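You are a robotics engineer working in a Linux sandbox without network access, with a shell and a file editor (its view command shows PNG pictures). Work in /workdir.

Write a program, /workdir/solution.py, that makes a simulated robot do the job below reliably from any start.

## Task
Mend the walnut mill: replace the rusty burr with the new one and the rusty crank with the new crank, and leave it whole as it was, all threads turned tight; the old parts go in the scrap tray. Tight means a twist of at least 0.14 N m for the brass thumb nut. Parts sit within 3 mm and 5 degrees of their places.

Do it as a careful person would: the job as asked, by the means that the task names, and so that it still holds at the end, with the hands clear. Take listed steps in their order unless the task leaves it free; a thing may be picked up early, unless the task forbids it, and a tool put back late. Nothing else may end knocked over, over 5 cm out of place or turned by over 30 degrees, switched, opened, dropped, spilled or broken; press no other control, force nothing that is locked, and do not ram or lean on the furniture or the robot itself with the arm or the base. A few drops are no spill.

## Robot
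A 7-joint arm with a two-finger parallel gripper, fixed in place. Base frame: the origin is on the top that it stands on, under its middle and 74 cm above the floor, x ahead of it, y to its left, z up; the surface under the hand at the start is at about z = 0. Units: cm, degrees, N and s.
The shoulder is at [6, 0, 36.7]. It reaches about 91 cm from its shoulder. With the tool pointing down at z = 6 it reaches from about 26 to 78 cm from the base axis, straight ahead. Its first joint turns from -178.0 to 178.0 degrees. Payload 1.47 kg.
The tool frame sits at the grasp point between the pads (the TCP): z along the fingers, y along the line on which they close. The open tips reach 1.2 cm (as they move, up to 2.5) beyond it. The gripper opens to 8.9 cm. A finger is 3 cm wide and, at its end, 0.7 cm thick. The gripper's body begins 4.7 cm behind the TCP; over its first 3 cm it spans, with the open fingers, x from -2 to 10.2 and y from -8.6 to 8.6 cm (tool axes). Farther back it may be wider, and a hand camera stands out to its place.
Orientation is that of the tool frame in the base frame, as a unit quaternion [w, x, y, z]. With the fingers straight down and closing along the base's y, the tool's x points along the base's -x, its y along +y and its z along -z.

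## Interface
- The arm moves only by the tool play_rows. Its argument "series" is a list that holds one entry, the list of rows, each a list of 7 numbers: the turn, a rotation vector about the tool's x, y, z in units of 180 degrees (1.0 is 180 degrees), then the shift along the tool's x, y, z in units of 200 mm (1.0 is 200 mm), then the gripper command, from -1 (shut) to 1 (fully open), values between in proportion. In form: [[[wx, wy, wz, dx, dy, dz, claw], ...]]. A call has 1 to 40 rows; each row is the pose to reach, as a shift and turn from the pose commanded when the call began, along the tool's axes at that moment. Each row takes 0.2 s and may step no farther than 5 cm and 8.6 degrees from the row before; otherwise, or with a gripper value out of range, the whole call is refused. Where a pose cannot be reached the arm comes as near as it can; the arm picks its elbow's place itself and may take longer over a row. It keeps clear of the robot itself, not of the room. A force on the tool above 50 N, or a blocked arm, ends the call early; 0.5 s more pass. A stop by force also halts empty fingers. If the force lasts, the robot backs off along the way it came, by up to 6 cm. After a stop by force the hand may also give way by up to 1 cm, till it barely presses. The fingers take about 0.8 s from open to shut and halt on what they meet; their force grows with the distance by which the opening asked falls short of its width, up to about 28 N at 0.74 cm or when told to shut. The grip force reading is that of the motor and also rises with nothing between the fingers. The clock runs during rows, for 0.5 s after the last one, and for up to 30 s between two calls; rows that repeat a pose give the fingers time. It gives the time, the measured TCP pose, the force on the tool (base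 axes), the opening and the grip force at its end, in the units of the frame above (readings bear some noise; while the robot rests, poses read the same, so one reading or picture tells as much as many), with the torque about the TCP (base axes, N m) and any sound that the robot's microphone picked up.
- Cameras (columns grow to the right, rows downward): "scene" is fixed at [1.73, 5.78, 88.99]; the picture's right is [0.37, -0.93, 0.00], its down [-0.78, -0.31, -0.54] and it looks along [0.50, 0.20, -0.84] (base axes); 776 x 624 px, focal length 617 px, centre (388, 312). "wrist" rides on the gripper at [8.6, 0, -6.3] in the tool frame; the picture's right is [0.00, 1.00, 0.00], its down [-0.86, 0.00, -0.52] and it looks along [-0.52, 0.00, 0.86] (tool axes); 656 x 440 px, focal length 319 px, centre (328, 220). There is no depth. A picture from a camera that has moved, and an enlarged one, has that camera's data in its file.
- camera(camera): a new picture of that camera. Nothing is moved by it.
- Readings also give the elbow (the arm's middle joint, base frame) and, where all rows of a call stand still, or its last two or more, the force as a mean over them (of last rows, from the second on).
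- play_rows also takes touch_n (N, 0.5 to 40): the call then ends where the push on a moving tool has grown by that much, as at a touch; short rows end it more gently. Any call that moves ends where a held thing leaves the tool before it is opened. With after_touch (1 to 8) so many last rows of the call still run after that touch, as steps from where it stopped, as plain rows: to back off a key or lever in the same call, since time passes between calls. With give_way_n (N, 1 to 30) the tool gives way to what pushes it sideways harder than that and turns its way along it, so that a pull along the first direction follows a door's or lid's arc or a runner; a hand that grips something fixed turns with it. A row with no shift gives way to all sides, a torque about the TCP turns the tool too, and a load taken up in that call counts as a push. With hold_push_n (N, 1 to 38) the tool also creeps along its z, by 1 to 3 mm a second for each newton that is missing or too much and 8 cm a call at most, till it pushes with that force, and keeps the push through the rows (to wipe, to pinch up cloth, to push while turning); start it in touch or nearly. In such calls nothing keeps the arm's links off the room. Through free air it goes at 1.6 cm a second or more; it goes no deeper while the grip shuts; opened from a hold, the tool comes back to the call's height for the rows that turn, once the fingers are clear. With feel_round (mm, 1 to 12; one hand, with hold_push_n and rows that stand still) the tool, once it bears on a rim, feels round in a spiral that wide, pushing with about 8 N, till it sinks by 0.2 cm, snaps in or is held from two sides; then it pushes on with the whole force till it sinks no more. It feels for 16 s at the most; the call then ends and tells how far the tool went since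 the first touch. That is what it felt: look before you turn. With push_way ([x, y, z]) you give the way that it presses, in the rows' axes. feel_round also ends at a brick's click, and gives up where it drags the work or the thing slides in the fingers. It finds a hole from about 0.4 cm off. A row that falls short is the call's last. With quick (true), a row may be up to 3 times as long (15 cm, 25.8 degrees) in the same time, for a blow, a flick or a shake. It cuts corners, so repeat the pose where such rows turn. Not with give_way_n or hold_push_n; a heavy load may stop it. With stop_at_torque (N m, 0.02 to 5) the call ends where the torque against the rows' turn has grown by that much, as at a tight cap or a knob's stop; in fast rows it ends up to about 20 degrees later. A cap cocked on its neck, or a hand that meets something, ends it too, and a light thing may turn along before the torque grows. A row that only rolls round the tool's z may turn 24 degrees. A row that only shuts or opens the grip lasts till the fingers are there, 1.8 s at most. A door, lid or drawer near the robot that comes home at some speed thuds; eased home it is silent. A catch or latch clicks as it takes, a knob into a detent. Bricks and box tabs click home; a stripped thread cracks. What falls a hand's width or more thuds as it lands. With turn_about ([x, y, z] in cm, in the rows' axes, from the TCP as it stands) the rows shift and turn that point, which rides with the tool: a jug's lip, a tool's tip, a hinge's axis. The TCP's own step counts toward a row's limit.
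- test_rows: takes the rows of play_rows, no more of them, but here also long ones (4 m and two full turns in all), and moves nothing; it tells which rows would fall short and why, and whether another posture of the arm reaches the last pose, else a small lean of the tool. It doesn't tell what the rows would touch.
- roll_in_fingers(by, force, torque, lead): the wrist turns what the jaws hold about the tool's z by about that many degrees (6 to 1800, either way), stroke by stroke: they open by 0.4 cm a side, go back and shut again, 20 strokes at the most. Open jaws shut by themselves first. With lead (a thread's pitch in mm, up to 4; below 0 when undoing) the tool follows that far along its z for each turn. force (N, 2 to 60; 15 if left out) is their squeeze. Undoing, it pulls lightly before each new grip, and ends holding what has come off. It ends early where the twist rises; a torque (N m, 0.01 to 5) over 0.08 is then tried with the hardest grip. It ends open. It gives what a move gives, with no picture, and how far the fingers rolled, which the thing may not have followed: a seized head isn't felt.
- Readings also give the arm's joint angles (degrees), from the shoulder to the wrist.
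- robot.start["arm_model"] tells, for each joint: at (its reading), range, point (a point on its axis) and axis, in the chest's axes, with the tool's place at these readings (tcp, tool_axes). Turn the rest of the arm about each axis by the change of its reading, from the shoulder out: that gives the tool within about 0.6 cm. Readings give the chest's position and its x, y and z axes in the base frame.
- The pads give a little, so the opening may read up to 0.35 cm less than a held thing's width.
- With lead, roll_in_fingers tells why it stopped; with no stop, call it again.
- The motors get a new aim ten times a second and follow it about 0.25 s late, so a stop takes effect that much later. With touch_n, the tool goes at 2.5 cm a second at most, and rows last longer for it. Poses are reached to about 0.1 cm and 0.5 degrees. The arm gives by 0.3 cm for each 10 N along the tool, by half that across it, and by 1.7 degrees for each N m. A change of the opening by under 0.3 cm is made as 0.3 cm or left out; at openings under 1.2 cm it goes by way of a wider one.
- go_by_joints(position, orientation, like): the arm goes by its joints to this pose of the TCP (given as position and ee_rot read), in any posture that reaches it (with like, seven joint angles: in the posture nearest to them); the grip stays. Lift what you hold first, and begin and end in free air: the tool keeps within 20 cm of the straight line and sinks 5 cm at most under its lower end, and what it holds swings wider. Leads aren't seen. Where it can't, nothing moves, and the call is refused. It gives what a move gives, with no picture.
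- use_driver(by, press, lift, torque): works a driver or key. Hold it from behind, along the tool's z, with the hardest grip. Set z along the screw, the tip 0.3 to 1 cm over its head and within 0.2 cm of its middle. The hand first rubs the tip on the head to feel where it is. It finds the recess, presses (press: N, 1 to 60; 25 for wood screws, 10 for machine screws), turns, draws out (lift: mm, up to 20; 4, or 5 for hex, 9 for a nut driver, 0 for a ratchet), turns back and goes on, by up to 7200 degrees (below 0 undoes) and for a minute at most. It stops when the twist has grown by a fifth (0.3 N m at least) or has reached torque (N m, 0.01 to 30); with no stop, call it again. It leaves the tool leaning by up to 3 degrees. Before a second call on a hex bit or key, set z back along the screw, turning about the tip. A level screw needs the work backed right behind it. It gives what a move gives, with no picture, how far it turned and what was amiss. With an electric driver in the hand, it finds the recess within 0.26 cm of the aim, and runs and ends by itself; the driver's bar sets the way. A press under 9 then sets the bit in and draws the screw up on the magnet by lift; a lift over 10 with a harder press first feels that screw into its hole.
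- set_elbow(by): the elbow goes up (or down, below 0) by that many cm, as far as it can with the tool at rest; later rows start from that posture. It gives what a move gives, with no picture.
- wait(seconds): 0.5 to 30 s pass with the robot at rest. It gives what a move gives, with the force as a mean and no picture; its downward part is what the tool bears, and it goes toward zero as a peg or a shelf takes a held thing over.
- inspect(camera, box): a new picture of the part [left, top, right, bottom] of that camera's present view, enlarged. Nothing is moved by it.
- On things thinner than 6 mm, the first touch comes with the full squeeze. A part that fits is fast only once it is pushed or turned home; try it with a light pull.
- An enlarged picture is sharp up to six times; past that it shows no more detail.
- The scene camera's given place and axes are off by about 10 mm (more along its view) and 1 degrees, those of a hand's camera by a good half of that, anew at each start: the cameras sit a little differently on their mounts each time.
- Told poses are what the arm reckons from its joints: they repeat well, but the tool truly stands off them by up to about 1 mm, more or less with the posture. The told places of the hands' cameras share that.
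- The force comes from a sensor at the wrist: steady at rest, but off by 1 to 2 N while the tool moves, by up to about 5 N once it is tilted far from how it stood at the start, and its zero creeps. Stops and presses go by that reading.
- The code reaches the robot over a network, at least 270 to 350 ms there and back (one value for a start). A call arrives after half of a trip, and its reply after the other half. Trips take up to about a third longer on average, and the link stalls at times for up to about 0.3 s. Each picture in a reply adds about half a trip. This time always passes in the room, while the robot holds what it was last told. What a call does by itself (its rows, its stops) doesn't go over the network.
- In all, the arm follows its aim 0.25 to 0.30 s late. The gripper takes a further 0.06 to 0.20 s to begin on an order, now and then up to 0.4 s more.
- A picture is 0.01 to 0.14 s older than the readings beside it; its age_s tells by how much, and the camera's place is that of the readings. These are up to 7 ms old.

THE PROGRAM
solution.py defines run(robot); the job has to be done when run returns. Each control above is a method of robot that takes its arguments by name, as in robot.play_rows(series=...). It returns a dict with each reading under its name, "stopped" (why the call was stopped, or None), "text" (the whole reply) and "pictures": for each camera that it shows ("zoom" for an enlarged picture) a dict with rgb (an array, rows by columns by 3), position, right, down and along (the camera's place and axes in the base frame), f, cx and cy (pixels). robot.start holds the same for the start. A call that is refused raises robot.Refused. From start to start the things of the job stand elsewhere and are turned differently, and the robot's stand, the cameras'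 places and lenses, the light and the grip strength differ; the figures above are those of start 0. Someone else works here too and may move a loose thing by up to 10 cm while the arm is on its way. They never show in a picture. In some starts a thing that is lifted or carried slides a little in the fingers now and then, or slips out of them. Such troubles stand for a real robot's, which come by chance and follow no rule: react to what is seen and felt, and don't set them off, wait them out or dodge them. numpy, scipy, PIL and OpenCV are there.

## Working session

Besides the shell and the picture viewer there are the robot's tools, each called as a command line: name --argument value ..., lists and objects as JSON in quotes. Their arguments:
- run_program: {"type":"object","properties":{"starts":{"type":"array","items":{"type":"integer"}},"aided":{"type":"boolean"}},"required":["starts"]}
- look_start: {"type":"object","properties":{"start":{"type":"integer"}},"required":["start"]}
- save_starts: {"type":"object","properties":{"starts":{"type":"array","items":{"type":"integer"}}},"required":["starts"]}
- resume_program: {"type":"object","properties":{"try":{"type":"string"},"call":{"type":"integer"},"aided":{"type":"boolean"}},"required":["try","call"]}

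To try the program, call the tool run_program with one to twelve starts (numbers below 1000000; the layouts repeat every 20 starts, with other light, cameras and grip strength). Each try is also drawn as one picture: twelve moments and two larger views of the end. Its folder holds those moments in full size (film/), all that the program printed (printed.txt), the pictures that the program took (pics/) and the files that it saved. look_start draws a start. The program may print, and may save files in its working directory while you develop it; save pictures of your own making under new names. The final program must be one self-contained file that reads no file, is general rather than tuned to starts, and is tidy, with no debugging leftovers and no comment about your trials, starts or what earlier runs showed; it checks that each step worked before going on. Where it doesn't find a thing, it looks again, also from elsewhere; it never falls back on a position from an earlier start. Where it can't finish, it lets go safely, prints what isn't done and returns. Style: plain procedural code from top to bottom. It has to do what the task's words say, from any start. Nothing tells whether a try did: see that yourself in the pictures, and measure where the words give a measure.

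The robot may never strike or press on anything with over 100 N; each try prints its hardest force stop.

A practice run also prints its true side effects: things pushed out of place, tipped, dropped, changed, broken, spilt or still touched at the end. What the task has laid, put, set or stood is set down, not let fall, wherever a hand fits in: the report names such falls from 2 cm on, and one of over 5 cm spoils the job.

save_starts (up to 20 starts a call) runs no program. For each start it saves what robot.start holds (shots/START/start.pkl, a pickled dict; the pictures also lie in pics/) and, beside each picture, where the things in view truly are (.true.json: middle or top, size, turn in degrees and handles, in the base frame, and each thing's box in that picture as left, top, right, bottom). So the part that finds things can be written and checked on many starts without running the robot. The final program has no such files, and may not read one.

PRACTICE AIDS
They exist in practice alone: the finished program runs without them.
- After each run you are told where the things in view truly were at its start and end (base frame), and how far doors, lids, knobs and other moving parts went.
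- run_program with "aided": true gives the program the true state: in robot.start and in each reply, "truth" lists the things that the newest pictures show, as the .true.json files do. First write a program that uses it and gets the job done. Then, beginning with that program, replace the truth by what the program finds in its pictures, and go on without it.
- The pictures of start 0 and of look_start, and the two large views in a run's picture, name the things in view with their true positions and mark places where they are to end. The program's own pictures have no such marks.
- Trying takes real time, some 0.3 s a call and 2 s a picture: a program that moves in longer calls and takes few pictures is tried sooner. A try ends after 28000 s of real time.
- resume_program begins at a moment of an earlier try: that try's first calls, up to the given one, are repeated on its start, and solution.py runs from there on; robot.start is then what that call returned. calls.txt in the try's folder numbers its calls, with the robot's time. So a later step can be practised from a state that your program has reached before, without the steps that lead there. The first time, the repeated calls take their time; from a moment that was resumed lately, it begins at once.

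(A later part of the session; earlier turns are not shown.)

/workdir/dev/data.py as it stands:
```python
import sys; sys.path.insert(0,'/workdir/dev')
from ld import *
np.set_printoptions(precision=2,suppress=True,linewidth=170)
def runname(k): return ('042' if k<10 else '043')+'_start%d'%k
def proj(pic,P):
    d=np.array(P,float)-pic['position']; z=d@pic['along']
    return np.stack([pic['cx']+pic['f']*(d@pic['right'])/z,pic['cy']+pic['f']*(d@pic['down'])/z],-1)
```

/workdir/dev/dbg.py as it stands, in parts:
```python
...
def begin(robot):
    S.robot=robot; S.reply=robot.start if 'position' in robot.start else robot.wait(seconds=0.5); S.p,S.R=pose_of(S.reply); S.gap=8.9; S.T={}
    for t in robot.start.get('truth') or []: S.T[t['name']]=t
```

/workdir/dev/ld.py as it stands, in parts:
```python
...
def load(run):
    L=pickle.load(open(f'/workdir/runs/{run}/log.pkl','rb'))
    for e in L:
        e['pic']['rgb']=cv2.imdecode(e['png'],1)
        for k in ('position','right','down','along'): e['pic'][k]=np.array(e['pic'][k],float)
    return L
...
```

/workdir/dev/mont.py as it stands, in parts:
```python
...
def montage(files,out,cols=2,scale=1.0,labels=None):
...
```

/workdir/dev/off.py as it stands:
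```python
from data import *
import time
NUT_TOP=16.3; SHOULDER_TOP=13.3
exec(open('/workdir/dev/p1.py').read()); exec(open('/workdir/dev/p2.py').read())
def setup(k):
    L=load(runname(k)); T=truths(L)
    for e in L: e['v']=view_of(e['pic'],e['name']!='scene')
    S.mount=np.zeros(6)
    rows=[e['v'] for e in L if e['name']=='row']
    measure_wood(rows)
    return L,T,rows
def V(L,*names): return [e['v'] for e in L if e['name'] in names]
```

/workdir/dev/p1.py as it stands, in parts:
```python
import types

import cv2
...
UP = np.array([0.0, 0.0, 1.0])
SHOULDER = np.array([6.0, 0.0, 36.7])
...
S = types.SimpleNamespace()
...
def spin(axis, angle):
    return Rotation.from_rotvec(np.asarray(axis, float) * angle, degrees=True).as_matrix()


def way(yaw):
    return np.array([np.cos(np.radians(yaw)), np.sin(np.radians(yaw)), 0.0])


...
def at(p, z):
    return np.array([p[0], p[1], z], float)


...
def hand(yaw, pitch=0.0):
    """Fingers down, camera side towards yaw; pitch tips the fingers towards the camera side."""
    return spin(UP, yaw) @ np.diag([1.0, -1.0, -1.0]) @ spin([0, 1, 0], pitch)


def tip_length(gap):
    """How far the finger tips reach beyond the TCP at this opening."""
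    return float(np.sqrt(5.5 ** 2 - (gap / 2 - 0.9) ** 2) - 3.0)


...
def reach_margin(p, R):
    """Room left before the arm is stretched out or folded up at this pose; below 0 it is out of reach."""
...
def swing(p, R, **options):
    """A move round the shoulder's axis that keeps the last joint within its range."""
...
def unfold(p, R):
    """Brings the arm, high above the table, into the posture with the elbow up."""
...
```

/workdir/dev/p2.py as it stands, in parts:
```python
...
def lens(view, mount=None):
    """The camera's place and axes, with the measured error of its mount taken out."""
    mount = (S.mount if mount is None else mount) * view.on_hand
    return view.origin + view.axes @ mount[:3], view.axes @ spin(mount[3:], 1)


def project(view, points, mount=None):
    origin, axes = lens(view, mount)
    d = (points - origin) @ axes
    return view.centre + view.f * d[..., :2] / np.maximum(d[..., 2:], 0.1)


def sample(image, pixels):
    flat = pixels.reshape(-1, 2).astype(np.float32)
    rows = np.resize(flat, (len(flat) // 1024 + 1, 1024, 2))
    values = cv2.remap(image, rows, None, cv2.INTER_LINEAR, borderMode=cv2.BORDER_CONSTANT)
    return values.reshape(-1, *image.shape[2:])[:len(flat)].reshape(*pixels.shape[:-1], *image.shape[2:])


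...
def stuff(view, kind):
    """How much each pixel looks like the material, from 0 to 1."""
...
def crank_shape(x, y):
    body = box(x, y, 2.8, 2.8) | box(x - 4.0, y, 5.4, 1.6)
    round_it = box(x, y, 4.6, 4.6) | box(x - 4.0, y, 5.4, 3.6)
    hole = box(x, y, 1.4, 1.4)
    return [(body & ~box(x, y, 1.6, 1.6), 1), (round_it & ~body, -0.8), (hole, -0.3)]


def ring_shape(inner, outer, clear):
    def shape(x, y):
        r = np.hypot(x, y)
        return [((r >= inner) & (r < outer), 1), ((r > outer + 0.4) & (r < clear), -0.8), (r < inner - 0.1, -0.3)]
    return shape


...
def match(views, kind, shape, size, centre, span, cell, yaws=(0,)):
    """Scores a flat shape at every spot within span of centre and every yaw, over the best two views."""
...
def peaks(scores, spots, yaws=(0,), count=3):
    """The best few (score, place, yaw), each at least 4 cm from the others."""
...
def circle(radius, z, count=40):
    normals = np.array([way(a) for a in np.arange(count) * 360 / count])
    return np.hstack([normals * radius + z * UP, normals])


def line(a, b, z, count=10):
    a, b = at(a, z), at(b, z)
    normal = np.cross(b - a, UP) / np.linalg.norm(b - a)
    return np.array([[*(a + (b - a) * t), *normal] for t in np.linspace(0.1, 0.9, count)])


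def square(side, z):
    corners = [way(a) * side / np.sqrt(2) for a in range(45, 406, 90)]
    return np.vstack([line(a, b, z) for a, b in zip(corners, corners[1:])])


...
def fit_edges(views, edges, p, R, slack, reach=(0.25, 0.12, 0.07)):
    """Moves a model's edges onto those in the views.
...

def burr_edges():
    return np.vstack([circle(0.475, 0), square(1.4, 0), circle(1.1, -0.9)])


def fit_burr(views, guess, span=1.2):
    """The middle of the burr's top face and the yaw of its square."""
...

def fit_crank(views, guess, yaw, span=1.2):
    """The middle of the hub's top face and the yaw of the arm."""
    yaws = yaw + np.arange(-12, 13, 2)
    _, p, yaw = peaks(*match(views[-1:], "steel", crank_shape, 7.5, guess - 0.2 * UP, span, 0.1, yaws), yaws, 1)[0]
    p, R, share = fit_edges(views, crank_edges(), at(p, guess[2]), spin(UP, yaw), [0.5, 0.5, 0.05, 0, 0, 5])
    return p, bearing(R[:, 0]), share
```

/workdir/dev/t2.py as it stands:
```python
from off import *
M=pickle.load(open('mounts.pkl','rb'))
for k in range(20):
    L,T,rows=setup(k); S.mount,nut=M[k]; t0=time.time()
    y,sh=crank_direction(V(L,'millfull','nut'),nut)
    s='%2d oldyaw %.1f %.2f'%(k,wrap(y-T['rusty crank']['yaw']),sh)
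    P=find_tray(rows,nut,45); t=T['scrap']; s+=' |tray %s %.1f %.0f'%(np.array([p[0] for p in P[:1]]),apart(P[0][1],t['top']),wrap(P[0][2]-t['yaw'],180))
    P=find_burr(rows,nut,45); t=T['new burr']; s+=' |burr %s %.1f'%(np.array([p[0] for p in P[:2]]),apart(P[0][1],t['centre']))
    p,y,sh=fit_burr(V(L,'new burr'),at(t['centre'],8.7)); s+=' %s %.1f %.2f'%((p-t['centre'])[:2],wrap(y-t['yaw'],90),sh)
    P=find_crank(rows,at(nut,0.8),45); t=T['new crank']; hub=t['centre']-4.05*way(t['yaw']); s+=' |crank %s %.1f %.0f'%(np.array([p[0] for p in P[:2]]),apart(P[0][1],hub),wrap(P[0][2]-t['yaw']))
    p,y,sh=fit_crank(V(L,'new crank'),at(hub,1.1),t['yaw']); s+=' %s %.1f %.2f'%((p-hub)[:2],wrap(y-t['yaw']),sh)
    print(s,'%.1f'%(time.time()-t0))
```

```bash
cd /workdir && cat >> dev/off.py <<'EOF'
def overlay(e,items,crop=None,size=330):
    im=e['pic']['rgb'].copy(); v=e['v']; allu=[]
    for edges,p,R,col in items: allu.append(project(v,p+edges[:,:3]@R.T))
    U=np.vstack(allu); c=(U.max(0)+U.min(0))/2; h=(U.max(0)-U.min(0)).max()*0.65
    k=size/(2*h); A=np.array([[k,0,-k*(c[0]-h)],[0,k,-k*(c[1]-h)]])
    im=cv2.warpAffine(im,A,(size,size),flags=cv2.INTER_CUBIC)
    for u,(_,_,_,col) in zip(allu,items):
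        for x in u: cv2.circle(im,tuple(int(round(a)) for a in A@[x[0],x[1],1]),1,col,-1)
    return im
EOF
cat > dev/t3.py <<'EOF'
from off import *
M=pickle.load(open('mounts.pkl','rb')); ims=[]
for k in (1,2,5,9,12,14,15,8):
    L,T,rows=setup(k); S.mount,nut=M[k]; t=T['new burr']
    p,y,sh=fit_burr(V(L,'new burr'),at(t['centre'],8.7))
    e=[e for e in L if e['name']=='new burr'][0]
    ims.append(overlay(e,[(burr_edges(),p,spin(UP,y),(255,0,0))]))
montage(ims,'m1.png',4)
EOF
cd dev && python3 t3.py
```

```text
(no output)
```

View /workdir/dev/m1.png

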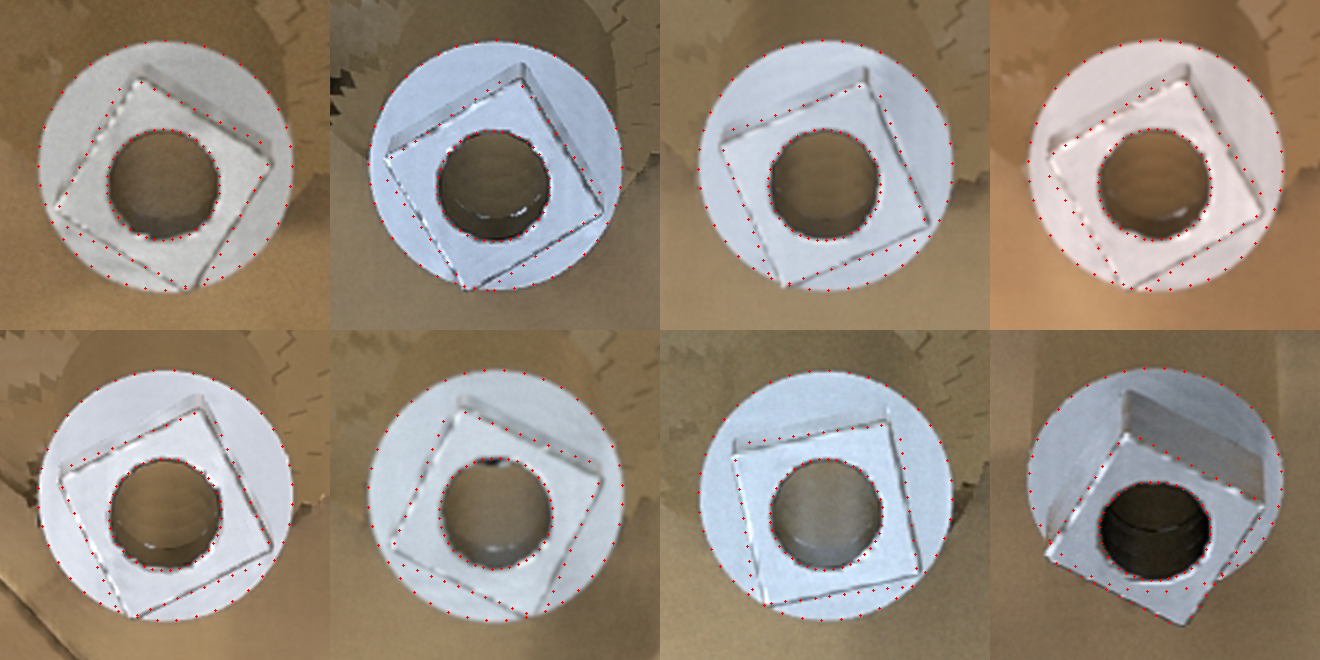

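```bash
cd /workdir && python3 - <<'EOF'
s=open('dev/p2.py').read()
a=s.index('def burr_edges'); b=s.index('def fit_crank')
s=s[:a]+'''def contrast(views, edges, poses, width):
    """How sharp the views are across a model's edges, for each of the poses."""
    points = np.array([p + edges[:, :3] @ R.T for p, R in poses])
    normals = np.array([edges[:, 3:] @ R.T for _, R in poses])
    total = 0
    for v in views:
        across = np.array([sample(v.image, project(v, points + k * width * normals)) for k in (-1, -0.5, 0, 0.5, 1)])
        total = total + np.minimum(np.linalg.norm(np.diff(across, axis=0), axis=-1).sum(0), 0.4).mean(1)
    return total / len(views)


def burr_edges():
    return np.vstack([circle(0.475, 0), circle(1.1, -0.9)])


def square_yaw(views, p, R=np.eye(3)):
    yaws = np.arange(0, 90, 0.5)
    score = contrast(views, square(1.4, 0, 20), [(p, R @ spin(UP, yaw)) for yaw in yaws], 0.04)
    return float(yaws[ndimage.gaussian_filter1d(score, 3, mode="wrap").argmax()])


def fit_burr(views, guess, span=1.2):
    """The middle of the burr's top face and the yaw of its square."""
    _, p, _ = peaks(*match(views[-1:], "steel", ring_shape(0.5, 1.05, 2.0), 2.1, guess - 0.4 * UP, span, 0.06), count=1)[0]
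    p, _, share = fit_edges(views, burr_edges(), at(p, guess[2]), np.eye(3), [0.5, 0.5, 0.05, 0, 0, 0])
    return p, square_yaw(views, p), share


'''+s[b:]
s=s.replace('''def square(side, z):''','''def square(side, z, count=10):''').replace("line(a, b, z) for a, b in zip(corners","line(a, b, z, count) for a, b in zip(corners")
s=s.replace("(round_it & ~body, -0.8), (hole, -0.3)]","(round_it & ~body, -1.3), (hole, -0.3)]")
s+='''

# ---------------------------------------------------------------- free room

def map_heights(views, centre):
    """The height of whatever stands on each square cm: a line of sight to bare bench is free room."""
    corner = np.round(at(centre, 0)) - [60, 60, 0]
    cells = corner + np.moveaxis(np.mgrid[:121, :121, :30], 0, -1) + [0, 0, 0.5]
    free, seen = np.zeros((2, *cells.shape[:3]), int)
    for v in views:
        bench = ndimage.binary_opening(ndimage.binary_closing(stuff(v, "wood") > 0.5, iterations=2), iterations=3)
        values = sample(np.where(bench, 2, 1).astype(np.float32), project(v, cells))
        free += values > 1.9
        seen += values > 0.9
    solid = (free == 0) & (seen > 0)
    solid[..., 0] = free[..., 0] == 0
    standing = ndimage.binary_opening(solid[..., 0], np.ones((2, 2)))
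    return corner, (solid * np.arange(1, 31)).max(2) * ndimage.binary_dilation(standing, iterations=3)
'''
open('dev/p2.py','w').write(s)
EOF
cd dev && python3 t2.py | cut -c 1-3,45-200 && cat > t3.py <<'EOF'
from off import *
M=pickle.load(open('mounts.pkl','rb')); ims=[];lab=[]
for k in range(20):
    L,T,rows=setup(k); S.mount,nut=M[k]
    t0=time.time(); corner,H=map_heights(V(L,'row','millfull','new burr full','new crank full'),nut)
    im=cv2.applyColorMap((H*8.4).astype('u1'),cv2.COLORMAP_JET)[...,::-1].copy(); im[H==0]=255
    im=cv2.resize(im[20:101,20:101],None,fx=3.3,fy=3.3,interpolation=cv2.INTER_NEAREST)
    def px(p): return (int((p[1]-corner[1]-19.5)*3.3),int((p[0]-corner[0]-19.5)*3.3))
    cv2.circle(im,px(T['new burr']['centre']),5,(255,0,255),2); t=T['new crank']
    cv2.line(im,px(t['centre']-4*way(t['yaw'])),px(t['centre']+4*way(t['yaw'])),(255,0,255),2)
    cv2.circle(im,px(nut),18,(0,0,0),1); cv2.circle(im,px([0,0]),18,(0,0,0),3)
    ims.append(im); lab.append(k)
print(time.time()-t0)
montage(ims,'m1.png',5,1,lab)
EOF
python3 t3.py
```

```text
 0 [0.87 0.48] 0.2 [-0.04 -0.02] -0.5 1.00 |crank [0.75 0.57] 0.1 0 [-0.02 -0.07] 0.5 0.94 1.5
 1  [0.83 0.5 ] 0.1 [-0.09 -0.05] 0.5 1.00 |crank [0.63 0.53] 0.2 2 [-0.07 -0.06] 0.3 0.95 1.5
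 2 [0.83 0.39] 0.2 [-0.07  0.04] 0.0 1.00 |crank [0.71 0.56] 0.0 0 [-0.11  0.01] 0.1 0.94 1.4
 3 [0.84 0.33] 0.1 [0.02 0.02] 1.0 1.00 |crank [0.66 0.66] 0.4 -3 [-0.11 -0.01] 0.1 0.94 1.4
 4 [0.83 0.36] 0.1 [ 0.08 -0.01] 0.5 1.00 |crank [0.78 0.53] 0.2 0 [-0.03 -0.07] 0.4 0.95 1.4
 5 [0.77 0.44] 0.2 [-0.05  0.08] 0.0 1.00 |crank [0.65 0.53] 0.3 1 [-0.09 -0.02] -0.5 0.99 1.4
 6 [0.85 0.36] 0.2 [-0.09 -0.12] -2.5 1.00 |crank [0.69 0.55] 0.3 -4 [-0.19 -0.11] -0.3 0.99 1.4
 7 [0.83 0.42] 0.1 [-0.09 -0.13] 1.0 1.00 |crank [0.73 0.55] 0.3 3 [-0.14 -0.1 ] -0.1 0.94 1.4
 8 .76 0.38] 0.2 [-0.06  0.02] -0.5 0.94 |crank [0.74 0.56] 0.1 -2 [-0.05 -0.07] 0.7 0.95 1.5
 9 [0.79 0.45] 0.1 [ 0.05 -0.04] 0.0 1.00 |crank [0.6 0.5] 0.3 -1 [-0.05 -0.06] 0.3 0.96 1.4
10 [0.88 0.37] 0.1 [ 0.01 -0.09] -0.5 1.00 |crank [0.69 0.64] 0.4 -2 [-0.04 -0.05] 0.0 0.90 1.5
11 [0.85 0.39] 0.2 [-0.07  0.03] -1.5 1.00 |crank [0.75 0.54] 0.3 -3 [-0.06 -0.16] -0.1 0.98 1.5
12 [0.83 0.41] 0.3 [-0.09  0.13] -0.5 1.00 |crank [0.72 0.58] 0.3 0 [-0.14  0.09] -0.3 0.97 1.4
13 [0.78 0.47] 0.2 [0.14 0.11] -0.5 0.96 |crank [0.77 0.6 ] 0.1 -1 [0.14 0.1 ] -0.1 0.94 1.4
14 [0.76 0.37] 0.1 [ 0.12 -0.04] 1.0 1.00 |crank [0.59 0.52] 0.1 -3 [ 0.03 -0.05] 0.3 0.98 1.5
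15 [0.74 0.42] 0.2 [ 0.01 -0.03] 0.5 1.00 |crank [0.71 0.58] 0.1 -1 [-0.03  0.04] -0.6 0.97 1.5
16  [0.77 0.44] 0.2 [-0.04  0.07] 0.0 1.00 |crank [0.65 0.54] 0.1 -2 [-0.11 -0.01] 0.2 0.94 1.6
17 .91 0.37] 0.2 [ 0.07 -0.12] -0.5 1.00 |crank [0.7  0.53] 0.0 -3 [ 0.1  -0.08] -0.2 0.98 1.5
18  [0.86 0.46] 0.1 [ 0.03 -0.02] 0.5 1.00 |crank [0.7  0.57] 0.2 -3 [-0.02 -0.  ] -0.4 0.93 1.4
19 [0.83 0.39] 0.1 [-0.02 -0.02] 0.5 1.00 |crank [0.7  0.49] 0.1 1 [-0.02 -0.13] -0.4 0.94 1.5
0.5045928955078125
```

View /workdir/dev/m1.png

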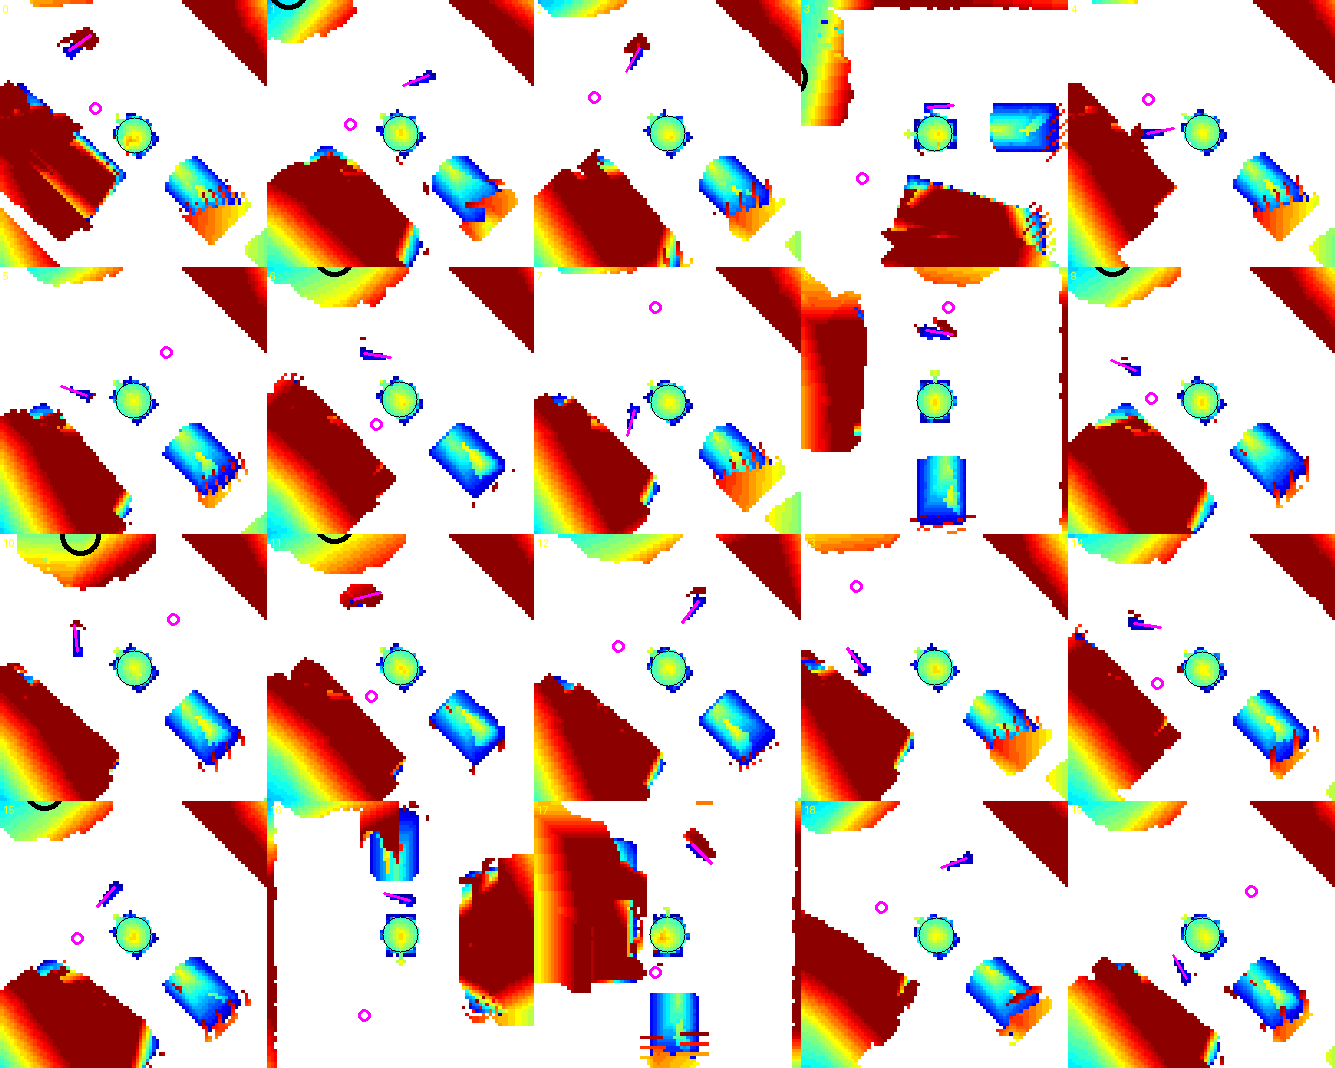

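```bash
cd /workdir && python3 - <<'EOF'
s=open('dev/p2.py').read()
a=s.index('def map_heights')
s=s[:a]+'''def ray(view, pixels):
    origin, axes = lens(view)
    d = np.c_[(pixels - view.centre) / view.f, np.ones(len(pixels))] @ axes.T
    return origin, d / np.linalg.norm(d, axis=1, keepdims=True)


def surface_points(views):
    """Points in space that two views agree on."""
    sift, points = cv2.SIFT_create(1500), [np.zeros((0, 3))]
    marks = [sift.detectAndCompute(np.clip(np.exp(v.image[..., 1] - S.wood[0]) * 130, 0, 255).astype(np.uint8), None)
             for v in views]
    for i, j in itertools.combinations(range(len(views)), 2):
        if min(len(marks[i][0]), len(marks[j][0])) < 2 or np.linalg.norm(views[i].origin - views[j].origin) < 8:
            continue
        pairs = [m for m, n in cv2.BFMatcher().knnMatch(marks[i][1], marks[j][1], k=2) if m.distance < 0.8 * n.distance]
        a, u = ray(views[i], np.array([marks[i][0][m.queryIdx].pt for m in pairs]).reshape(-1, 2))
        b, v = ray(views[j], np.array([marks[j][0][m.trainIdx].pt for m in pairs]).reshape(-1, 2))
        n = np.cross(u, v)
        size = np.maximum((n * n).sum(1), 1e-9)
        reach = (np.cross(b - a, v) * n).sum(1) / size
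        points.append((a + u * reach[:, None])[(abs(n @ (b - a)) < 0.25 * np.sqrt(size)) & (size > 0.02)])
    return np.vstack(points)


def leaning_board(points):
    """The plane z = ax + by + c of a large sloping face, such as a leaflet's, and the points on it."""
    points = points[(points[:, 2] > 2) & (points[:, 2] < 32)]
    rows, best = np.c_[points[:, :2], np.ones(len(points))], np.zeros(len(points), bool)
    for three in np.random.default_rng(0).integers(0, max(len(points), 1), (400 * (len(points) > 30), 3)):
        plane = np.linalg.lstsq(rows[three], points[three, 2], rcond=None)[0]
        on = abs(rows @ plane - points[:, 2]) < 0.7
        if on.sum() > best.sum() and 0.4 < np.hypot(*plane[:2]) < 4:
            best = on
    if best.sum() < 30:
        return None, None
    return np.linalg.lstsq(rows[best], points[best, 2], rcond=None)[0], points[best]


def map_room(views, known):
    """Maps the distance to whatever stands round the mill, apart from the known things.

    A line of sight that ends on bare bench runs through free room.
    """
    S.corner = np.round(at(S.mill, 0)) - [60, 60, 0]
    cells = S.corner + np.moveaxis(np.mgrid[:121, :121, :30], 0, -1)
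    free, seen = np.zeros((2, *cells.shape[:3]), bool)
    for v in views:
        bench = ndimage.binary_opening(ndimage.binary_closing(stuff(v, "wood") > 0.5, iterations=2), iterations=3)
        values = sample(np.where(bench, 2, 1).astype(np.float32), project(v, cells))
        free |= values > 1.9
        seen |= values > 0.9
    ground = cells[:, :, 0]
    standing = ndimage.binary_opening(~free[..., 0] & (post_distance(ground, known) > 1.5), np.ones((3, 3)))
    heights = ((seen & ~free) * np.arange(1, 31)).max(2) * ndimage.binary_dilation(standing) + 0.0
    heights[standing] = np.maximum(heights[standing], 1)
    heights[np.linalg.norm(ground, axis=-1) < 27] = np.minimum(heights, 10)[np.linalg.norm(ground, axis=-1) < 27]
    plane, on_it = leaning_board(surface_points(views))
    if plane is not None:
        near = spatial.cKDTree(on_it[:, :2]).query(ground[..., :2])[0] < 14
        heights[near] = np.minimum(heights, np.maximum(ground[..., :2] @ plane[:2] + plane[2] + 0.5, 1))[near]
    S.dbg = heights, plane, on_it
    S.room = ndimage.distance_transform_edt(np.arange(60) >= heights[..., None])


def post_distance(points, posts):
    """The distance to the nearest of some upright cylinders, each given as x, y, radius and top."""
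    posts = np.reshape(posts, (-1, 4))
    beside = np.linalg.norm(points[..., None, :2] - posts[:, :2], axis=-1) - posts[:, 2]
    return np.hypot(np.maximum(beside, 0), np.maximum(points[..., None, 2] - posts[:, 3], 0)).min(-1, initial=99)


def posts_of(name):
    """A rough outline of a known thing where it stands now."""
    p, yaw = S.places[name]
    if name == "mill":
        base = [(x, y, 2.6, 1.6) for x in (-3, 3) for y in (-4.2, 4.2)]
        local = [(0, 0, 5.5, 12.7), (0, 0, 1.5, 16.3), (0, -4, 2.6, 6.5), *base]
    elif name == "tray":
        local = [(x, y, 0.7, 2.9) for x in np.linspace(-9.2, 9.2, 15) for y in np.linspace(-6.7, 6.7, 11)
                 if abs(x) > 9 or abs(y) > 6.5]
    elif "crank" in name:
        local = [(0, 0, 1.9, p[2]), (3, 0, 1.3, p[2]), (5.5, 0, 1.3, p[2]), (8.4, 0, 1.3, p[2] + 3.4)]
    elif "burr" in name:
        local = [(0, 0, 1.1, p[2]), (0, 0, 2.2, p[2] - 5)]
    else:
        local = [(0, 0, 1.5, p[2])]
    return [(*(p + spin(UP, yaw) @ [x, y, 0])[:2], radius, top) for x, y, radius, top in local]


def room_at(points, ignore=()):
    """The distance from each point to the nearest thing on the bench."""
    mapped = ndimage.map_coordinates(S.room, np.moveaxis(points - S.corner, -1, 0), order=1, mode="nearest") - 0.5
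    return np.minimum(mapped, post_distance(points, [c for name in S.places if name not in ignore for c in posts_of(name)]))


def hand_points(gap):
    """Points on the outside of the fingers, their links, the camera, the body and the wrist, in the tool frame."""
    half, tip = gap / 2, tip_length(gap)
    blocks = [((-1.5, 1.5), (half, half + 0.9), (tip, tip - 1.2)), ((-1.6, 1.6), (half, half + 2.0), (0, -2.5)),
              ((-2, 2), (0, 5.9 + 0.31 * gap), (-4.4, -8)), ((4, 10.3), (0, 4.8), (-4.7, -10)),
              ((-6.1, -2), (0, 3.5), (-6.5, -12)), ((-3.8, 3.8), (0, 5.4), (-5, -19)), ((-5.5, 5.5), (0, 5.5), (-19, -31))]
    points = np.array([p for block in blocks for p in itertools.product(
        *[np.linspace(a, b, int(abs(b - a) / 2.2) + 2) for a, b in block])])
    return np.vstack([points, points * [1, -1, 1]])
'''
open('dev/p2.py','w').write(s)
s=open('dev/p1.py').read()
s=s.replace("import types\n","import itertools\nimport types\n",1)
open('dev/p1.py','w').write(s)
EOF
cd dev && cat >> off.py <<'EOF'
def world(k):
    L,T,rows=setup(k); S.mount,nut=pickle.load(open('/workdir/dev/mounts.pkl','rb'))[k]; S.mill=nut; y=T['rusty crank']['yaw']; t=T['new crank']
    S.places={'mill':(nut,y),'tray':(np.array(T['scrap']['top']),T['scrap']['yaw']),'new burr':(at(T['new burr']['centre'],8.7),T['new burr']['yaw']),'new crank':(at(t['centre']-4.05*way(t['yaw']),1.1),t['yaw'])}
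    known=[c for n in S.places for c in posts_of(n)]+[(*S.places['tray'][0][:2],7,3),(*nut[:2],8,3)]+[(*(S.places['tray'][0]+a*way(S.places['tray'][1]))[:2],8,3) for a in(-4,4)]
    map_room(V(L,'row','millfull'),known)
    return L,T
EOF
cat > t3.py <<'EOF'
from off import *
ims=[];lab=[]
for k in range(20):
    t0=time.time(); L,T=world(k); H,plane,on=S.dbg; corner=S.corner; nut=S.mill
    print(k,'%.2f'%np.hypot(*plane[:2]),len(on),'%.1f'%(time.time()-t0),end=' | ')
    im=cv2.applyColorMap((H*8.4).astype('u1'),cv2.COLORMAP_JET)[...,::-1].copy(); im[H==0]=255
    im=cv2.resize(im[20:101,20:101],None,fx=3.3,fy=3.3,interpolation=cv2.INTER_NEAREST)
    def px(p): return (int((p[1]-corner[1]-19.5)*3.3),int((p[0]-corner[0]-19.5)*3.3))
    for n in S.places:
        for c in posts_of(n): cv2.circle(im,px(c),int(c[2]*3.3),(255,0,255),1)
    for p in on: cv2.circle(im,px(p),0,(0,0,0),1)
    cv2.circle(im,px([0,0]),18,(0,0,0),3)
    ims.append(im); lab.append(k)
montage(ims,'m1.png',5,1,lab)
EOF
python3 t3.py
```

```text
0 1.72 1472 2.1 | 1 1.72 1183 1.9 | 2 1.73 1217 1.5 | 3 1.72 1456 1.6 | 4 1.74 1303 1.5 | 5 1.72 991 1.3 | 6 1.74 1270 1.6 | 7 1.71 975 1.5 | 8 1.75 787 1.4 | 9 1.72 1266 1.5 | 10 1.70 839 1.7 | 11 1.71 1032 2.3 | 12 1.71 898 2.0 | 13 1.74 1024 2.0 | 14 1.71 527 1.8 | 15 1.72 960 2.0 | 16 1.72 799 1.9 | 17 1.72 1361 2.2 | 18 1.72 989 2.2 | 19 1.73 871 1.8 | 
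```

View /workdir/dev/m1.png

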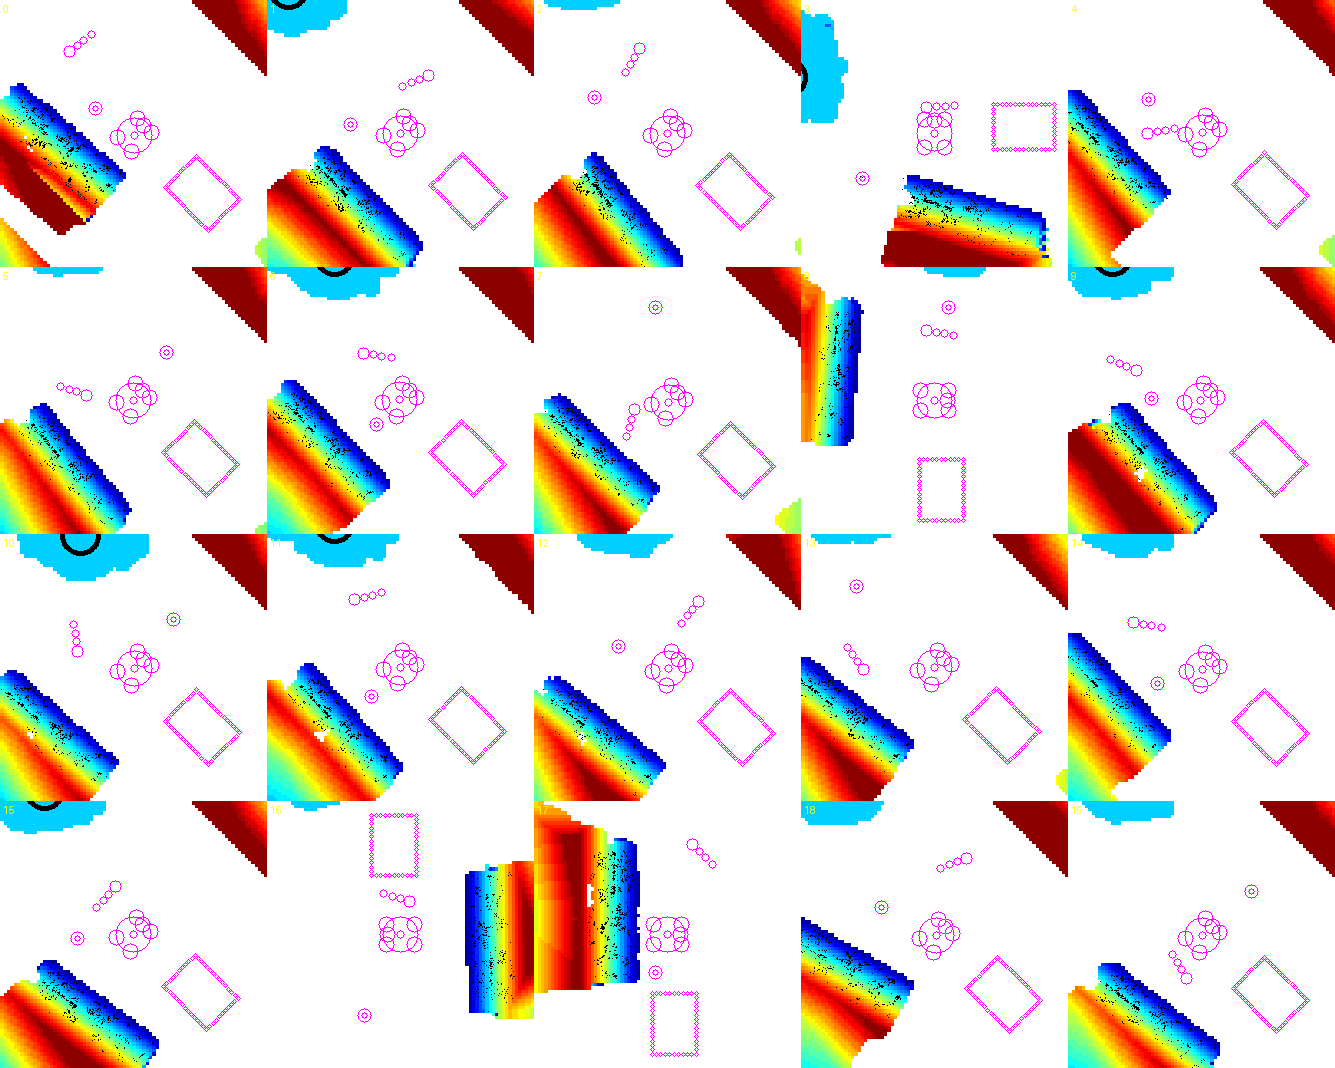

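```bash
cd /workdir/dev && cat > t3.py <<'EOF'
from off import *
ims=[]
for k,idx,z in ((7,2,0.6),(7,1,0.6),(8,2,0.6),(8,4,0.6)):
    L,T,rows=setup(k); S.mount,nut=pickle.load(open('/workdir/dev/mounts.pkl','rb'))[k]
    e=[e for e in L if e['name']=='row'][idx]; R=spin(UP,T['rusty crank']['yaw'])
    y,x=np.meshgrid(np.arange(11,-11,-1/15),np.arange(-11,11,1/15),indexing='ij')
    P=at(nut,z)+np.stack([x,y,0*x],-1)@R.T
    im=sample(e['pic']['rgb'],project(e['v'],P)).copy()
    for g in range(-10,11,5): im[::4,int((g+11)*15)]=255; im[int((11-g)*15),::4]=255
    ims.append(im); print(R.T@(lens(e['v'])[0]-at(nut,0)))
montage(ims,'m1.png',4)
EOF
python3 t3.py
```

```text
[-10.84 -20.86  54.34]
[  6.93 -24.73  53.41]
[-13.83 -26.35  54.87]
[-15.74   5.59  54.83]
```

View /workdir/dev/m1.png

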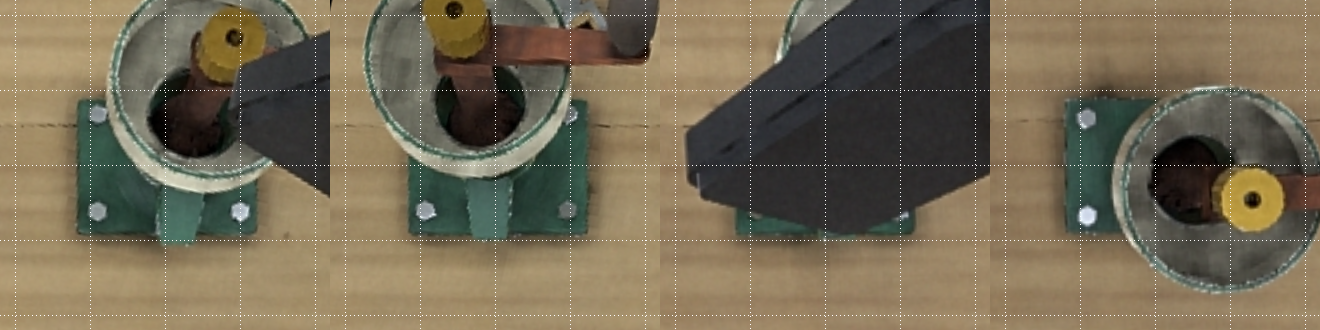

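```bash
cd /workdir && python3 - <<'EOF'
s=open('dev/p2.py').read()
s=s.replace("base = [(x, y, 2.6, 1.6) for x in (-3, 3) for y in (-4.2, 4.2)]","base = [(x, y, 2.0, 1.6) for x in (-4.6, -2, 2, 4.6) for y in (-3.1, 0, 3.1)]")
s=s.replace("(0, -4, 2.6, 6.5), *base]","(0, -4.8, 1.9, 5.5), *base]")
s=s.replace('''        bench = ndimage.binary_opening(ndimage.binary_closing(stuff(v, "wood") > 0.5, iterations=2), iterations=3)
''','''        patches, _ = ndimage.label(ndimage.binary_opening(ndimage.binary_closing(stuff(v, "wood") > 0.5, iterations=2), iterations=3))
        bench = (patches > 0) & (np.bincount(patches.ravel())[patches] > 2500)
''')
open('dev/p2.py','w').write(s)
EOF
cat > dev/e2.py <<'EOF'
def run(robot):
    begin(robot); out=open('out.txt','w')
    az=20
    unfold(at(SHOULDER+40*way(az),45),hand(az,31))
    swing(at(SHOULDER+36*way(az),32),hand(az))
    def test(p,R):
        mid=(at(p,max(p[2],18)),R)
        rows=[[*map(float, Rotation.from_matrix(S.R.T @ R).as_rotvec() / np.pi),*map(float, S.R.T @ (p - S.p) / 20), 0.0] for p,R in (mid,(p,R))]
        return robot.test_rows(series=[rows])
    for z,turn,pitch,rs in [(3,0,0,(22,20,18,16,14)),(3,90,0,(22,20,18,16)),(3,150,0,(22,20,18)),(8.7,0,0,(22,20,18,16)),(8.7,0,-20,(18,16,14,12)),(25,0,0,(22,20,18,16)),(25,0,-20,(16,14,12)),
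         (3,0,0,(70,71,72,73,74)),(9,0,20,(76,78,79,80,82)),(25,0,20,(74,76,78,80)),(25,0,0,(64,66,68,70))]:
        for r in rs:
            p,R=at(SHOULDER+r*way(az),z),hand(az+turn,pitch)
            t=test(p,R)
            print(z,turn,pitch,r,'%.1f'%reach_margin(p,R),{k:v for k,v in t.items() if k!='truth'},file=out)
EOF
cat dev/p1.py dev/dbg.py dev/e2.py > solution.py
```

```text
(no output)
```

run_program --starts '[8]' --aided true

```text
start 8: the program ran to its end; ended at 27 s after 49 calls; force stops 0; side effects: none; picture: runs/044_start8/film.png
truly, at the start (base frame, cm): new burr middle [21.7, -2.9, 4.4], turned -40.0 degrees; enamel hopper middle [50.0, -7.0, 9.8], turned 180.0 degrees; new crank middle [29.4, -5.5, 2.3], turned 80.0 degrees; brass thumb nut middle [50.0, -7.0, 15.3], turned -180.0 degrees; rusty burr middle [50.0, -7.0, 9.9], turned 180.0 degrees; rusty crank middle [45.9, -7.0, 15.5], turned -180.0 degrees; scrap top [77.0, -5.0, 0.4], turned 180.0 degrees; leaflet middle [41.1, -41.0, 13.3], turned 175.0 degrees
truly, at the end (base frame, cm): new burr middle [21.7, -2.9, 4.4], turned -40.0 degrees; enamel hopper middle [50.0, -7.0, 9.8], turned 180.0 degrees; new crank middle [29.4, -5.5, 2.3], turned 80.0 degrees; brass thumb nut middle [50.0, -7.0, 15.3], turned -180.0 degrees; rusty burr middle [50.0, -7.0, 9.9], turned 180.0 degrees; rusty crank middle [45.9, -7.0, 15.5], turned -180.0 degrees; scrap top [77.0, -5.0, 0.4], turned 180.0 degrees
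```

```bash
cd /workdir && head -3 runs/044_start8/out.txt | cut -c 1-600; echo; sed -e "s/{'stopped': None, 'text'://" -e "s/'pictures': {}}//" runs/044_start8/out.txt | cut -c 1-130
```

```text
3 0 0 22 1.0 {'stopped': None, 'text': 'every row is in reach', 'every row is in reach': '', 'pictures': {}}
3 0 0 20 -0.7 {'stopped': None, 'text': 'every row is in reach', 'every row is in reach': '', 'pictures': {}}
3 0 0 18 -2.2 {'stopped': None, 'text': 'every row is in reach', 'every row is in reach': '', 'pictures': {}}

3 0 0 22 1.0  'every row is in reach', 'every row is in reach': '', 
3 0 0 20 -0.7  'every row is in reach', 'every row is in reach': '', 
3 0 0 18 -2.2  'every row is in reach', 'every row is in reach': '', 
3 0 0 16 -3.7  'would fall short: row 2 (row 2: joint 2, 4 at its end (1 is at the shoulder); short by 13.7 cm and 0.0 degrees; an
3 0 0 14 -5.0  'would fall short: row 1, 2 (row 1: joint 2, 4 at its end (1 is at the shoulder); short by 1.2 cm and 0.0 degrees; 
3 90 0 22 1.0  'every row is in reach', 'every row is in reach': '', 
3 90 0 20 -0.7  'every row is in reach', 'every row is in reach': '', 
3 90 0 18 -2.2  'every row is in reach', 'every row is in reach': '', 
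3 90 0 16 -3.7  'would fall short: row 2 (row 2: joint 2, 4 at its end (1 is at the shoulder); short by 13.7 cm and 0.0 degrees; n
3 150 0 22 1.0  'every row is in reach', 'every row is in reach': '', 
3 150 0 20 -0.7  'every row is in reach', 'every row is in reach': '', 
3 150 0 18 -2.2  "would fall short: row 2 (row 2: the arm would meet the robot's body; short by 0.9 cm and 0.0 degrees; no clear p
8.7 0 0 22 -1.2  'every row is in reach', 'every row is in reach': '', 
8.7 0 0 20 -3.2  'every row is in reach', 'every row is in reach': '', 
8.7 0 0 18 -5.1  'every row is in reach', 'every row is in reach': '', 
8.7 0 0 16 -7.0  'would fall short: row 2 (row 2: joint 2, 4 at its end (1 is at the shoulder); short by 7.9 cm and 0.0 degrees; a
8.7 0 -20 18 3.4  'every row is in reach', 'every row is in reach': '', 
8.7 0 -20 16 1.4  'every row is in reach', 'every row is in reach': '', 
8.7 0 -20 14 -0.5  'every row is in reach', 'every row is in reach': '', 
8.7 0 -20 12 -2.5  "would fall short: row 2 (row 2: the arm would meet the robot's body; short by 2.0 cm and 0.0 degrees; no clear
25 0 0 22 3.4  'every row is in reach', 'every row is in reach': '', 
25 0 0 20 2.0  'every row is in reach', 'every row is in reach': '', 
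25 0 0 18 0.6  'every row is in reach', 'every row is in reach': '', 
25 0 0 16 -0.5  'every row is in reach', 'every row is in reach': '', 
25 0 -20 16 6.3  'every row is in reach', 'every row is in reach': '', 
25 0 -20 14 4.8  'every row is in reach', 'every row is in reach': '', 
25 0 -20 12 3.4  'every row is in reach', 'every row is in reach': '', 
3 0 0 70 -0.0  'every row is in reach', 'every row is in reach': '', 
3 0 0 71 -1.0  'every row is in reach', 'every row is in reach': '', 
3 0 0 72 -2.0  'every row is in reach', 'every row is in reach': '', 
3 0 0 73 -3.0  'would fall short: row 1, 2 (row 1: the arm is stretched; short by 0.9 cm and 0.0 degrees; no clear posture reaches
3 0 0 74 -4.0  'would fall short: row 1, 2 (row 1: the arm is stretched; short by 2.0 cm and 0.0 degrees; no clear posture reaches
9 0 20 76 2.2  'every row is in reach', 'every row is in reach': '', 
9 0 20 78 0.2  'every row is in reach', 'every row is in reach': '', 
9 0 20 79 -0.8  'every row is in reach', 'every row is in reach': '', 
9 0 20 80 -1.8  'every row is in reach', 'every row is in reach': '', 
9 0 20 82 -3.8  'would fall short: row 1, 2 (row 1: the arm is stretched; short by 1.9 cm and 1.0 degrees; no clear posture reache
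25 0 20 74 3.9  'every row is in reach', 'every row is in reach': '', 
25 0 20 76 1.9  'every row is in reach', 'every row is in reach': '', 
25 0 20 78 -0.0  'every row is in reach', 'every row is in reach': '', 
25 0 20 80 -2.0  'every row is in reach', 'every row is in reach': '', 
25 0 0 64 5.1  'every row is in reach', 'every row is in reach': '', 
25 0 0 66 3.2  'every row is in reach', 'every row is in reach': '', 
25 0 0 68 1.2  'every row is in reach', 'every row is in reach': '', 
25 0 0 70 -0.7  'every row is in reach', 'every row is in reach': '', 
```

```bash
cd /workdir && sed -n 1,60p dev/e7.py
```

```text
def path(poses,claw,**kw):
    rows=[]
    for p,R in poses:
        d=S.R.T@(np.array(p)-S.p); w=Rot.from_matrix(S.R.T@R).as_rotvec(degrees=True)
        rows.append([float(x) for x in [*(w/180),*(d/20),claw]])
    r=S.robot.play_rows(series=[rows],**kw); S.last=r; S.p,S.R=poses[-1]; S.claw=claw
    return r
q=lambda *a,**k: quiet(move,*a,**k)
def pose(a,du,dz,dv=0):
    Q=Rot.from_rotvec(v*np.radians(a)).as_matrix(); piv=m+13.3*Z+1.1*u
    return piv+Q@(p0-piv)+du*u+dz*Z+dv*v,Q@down(135)
```

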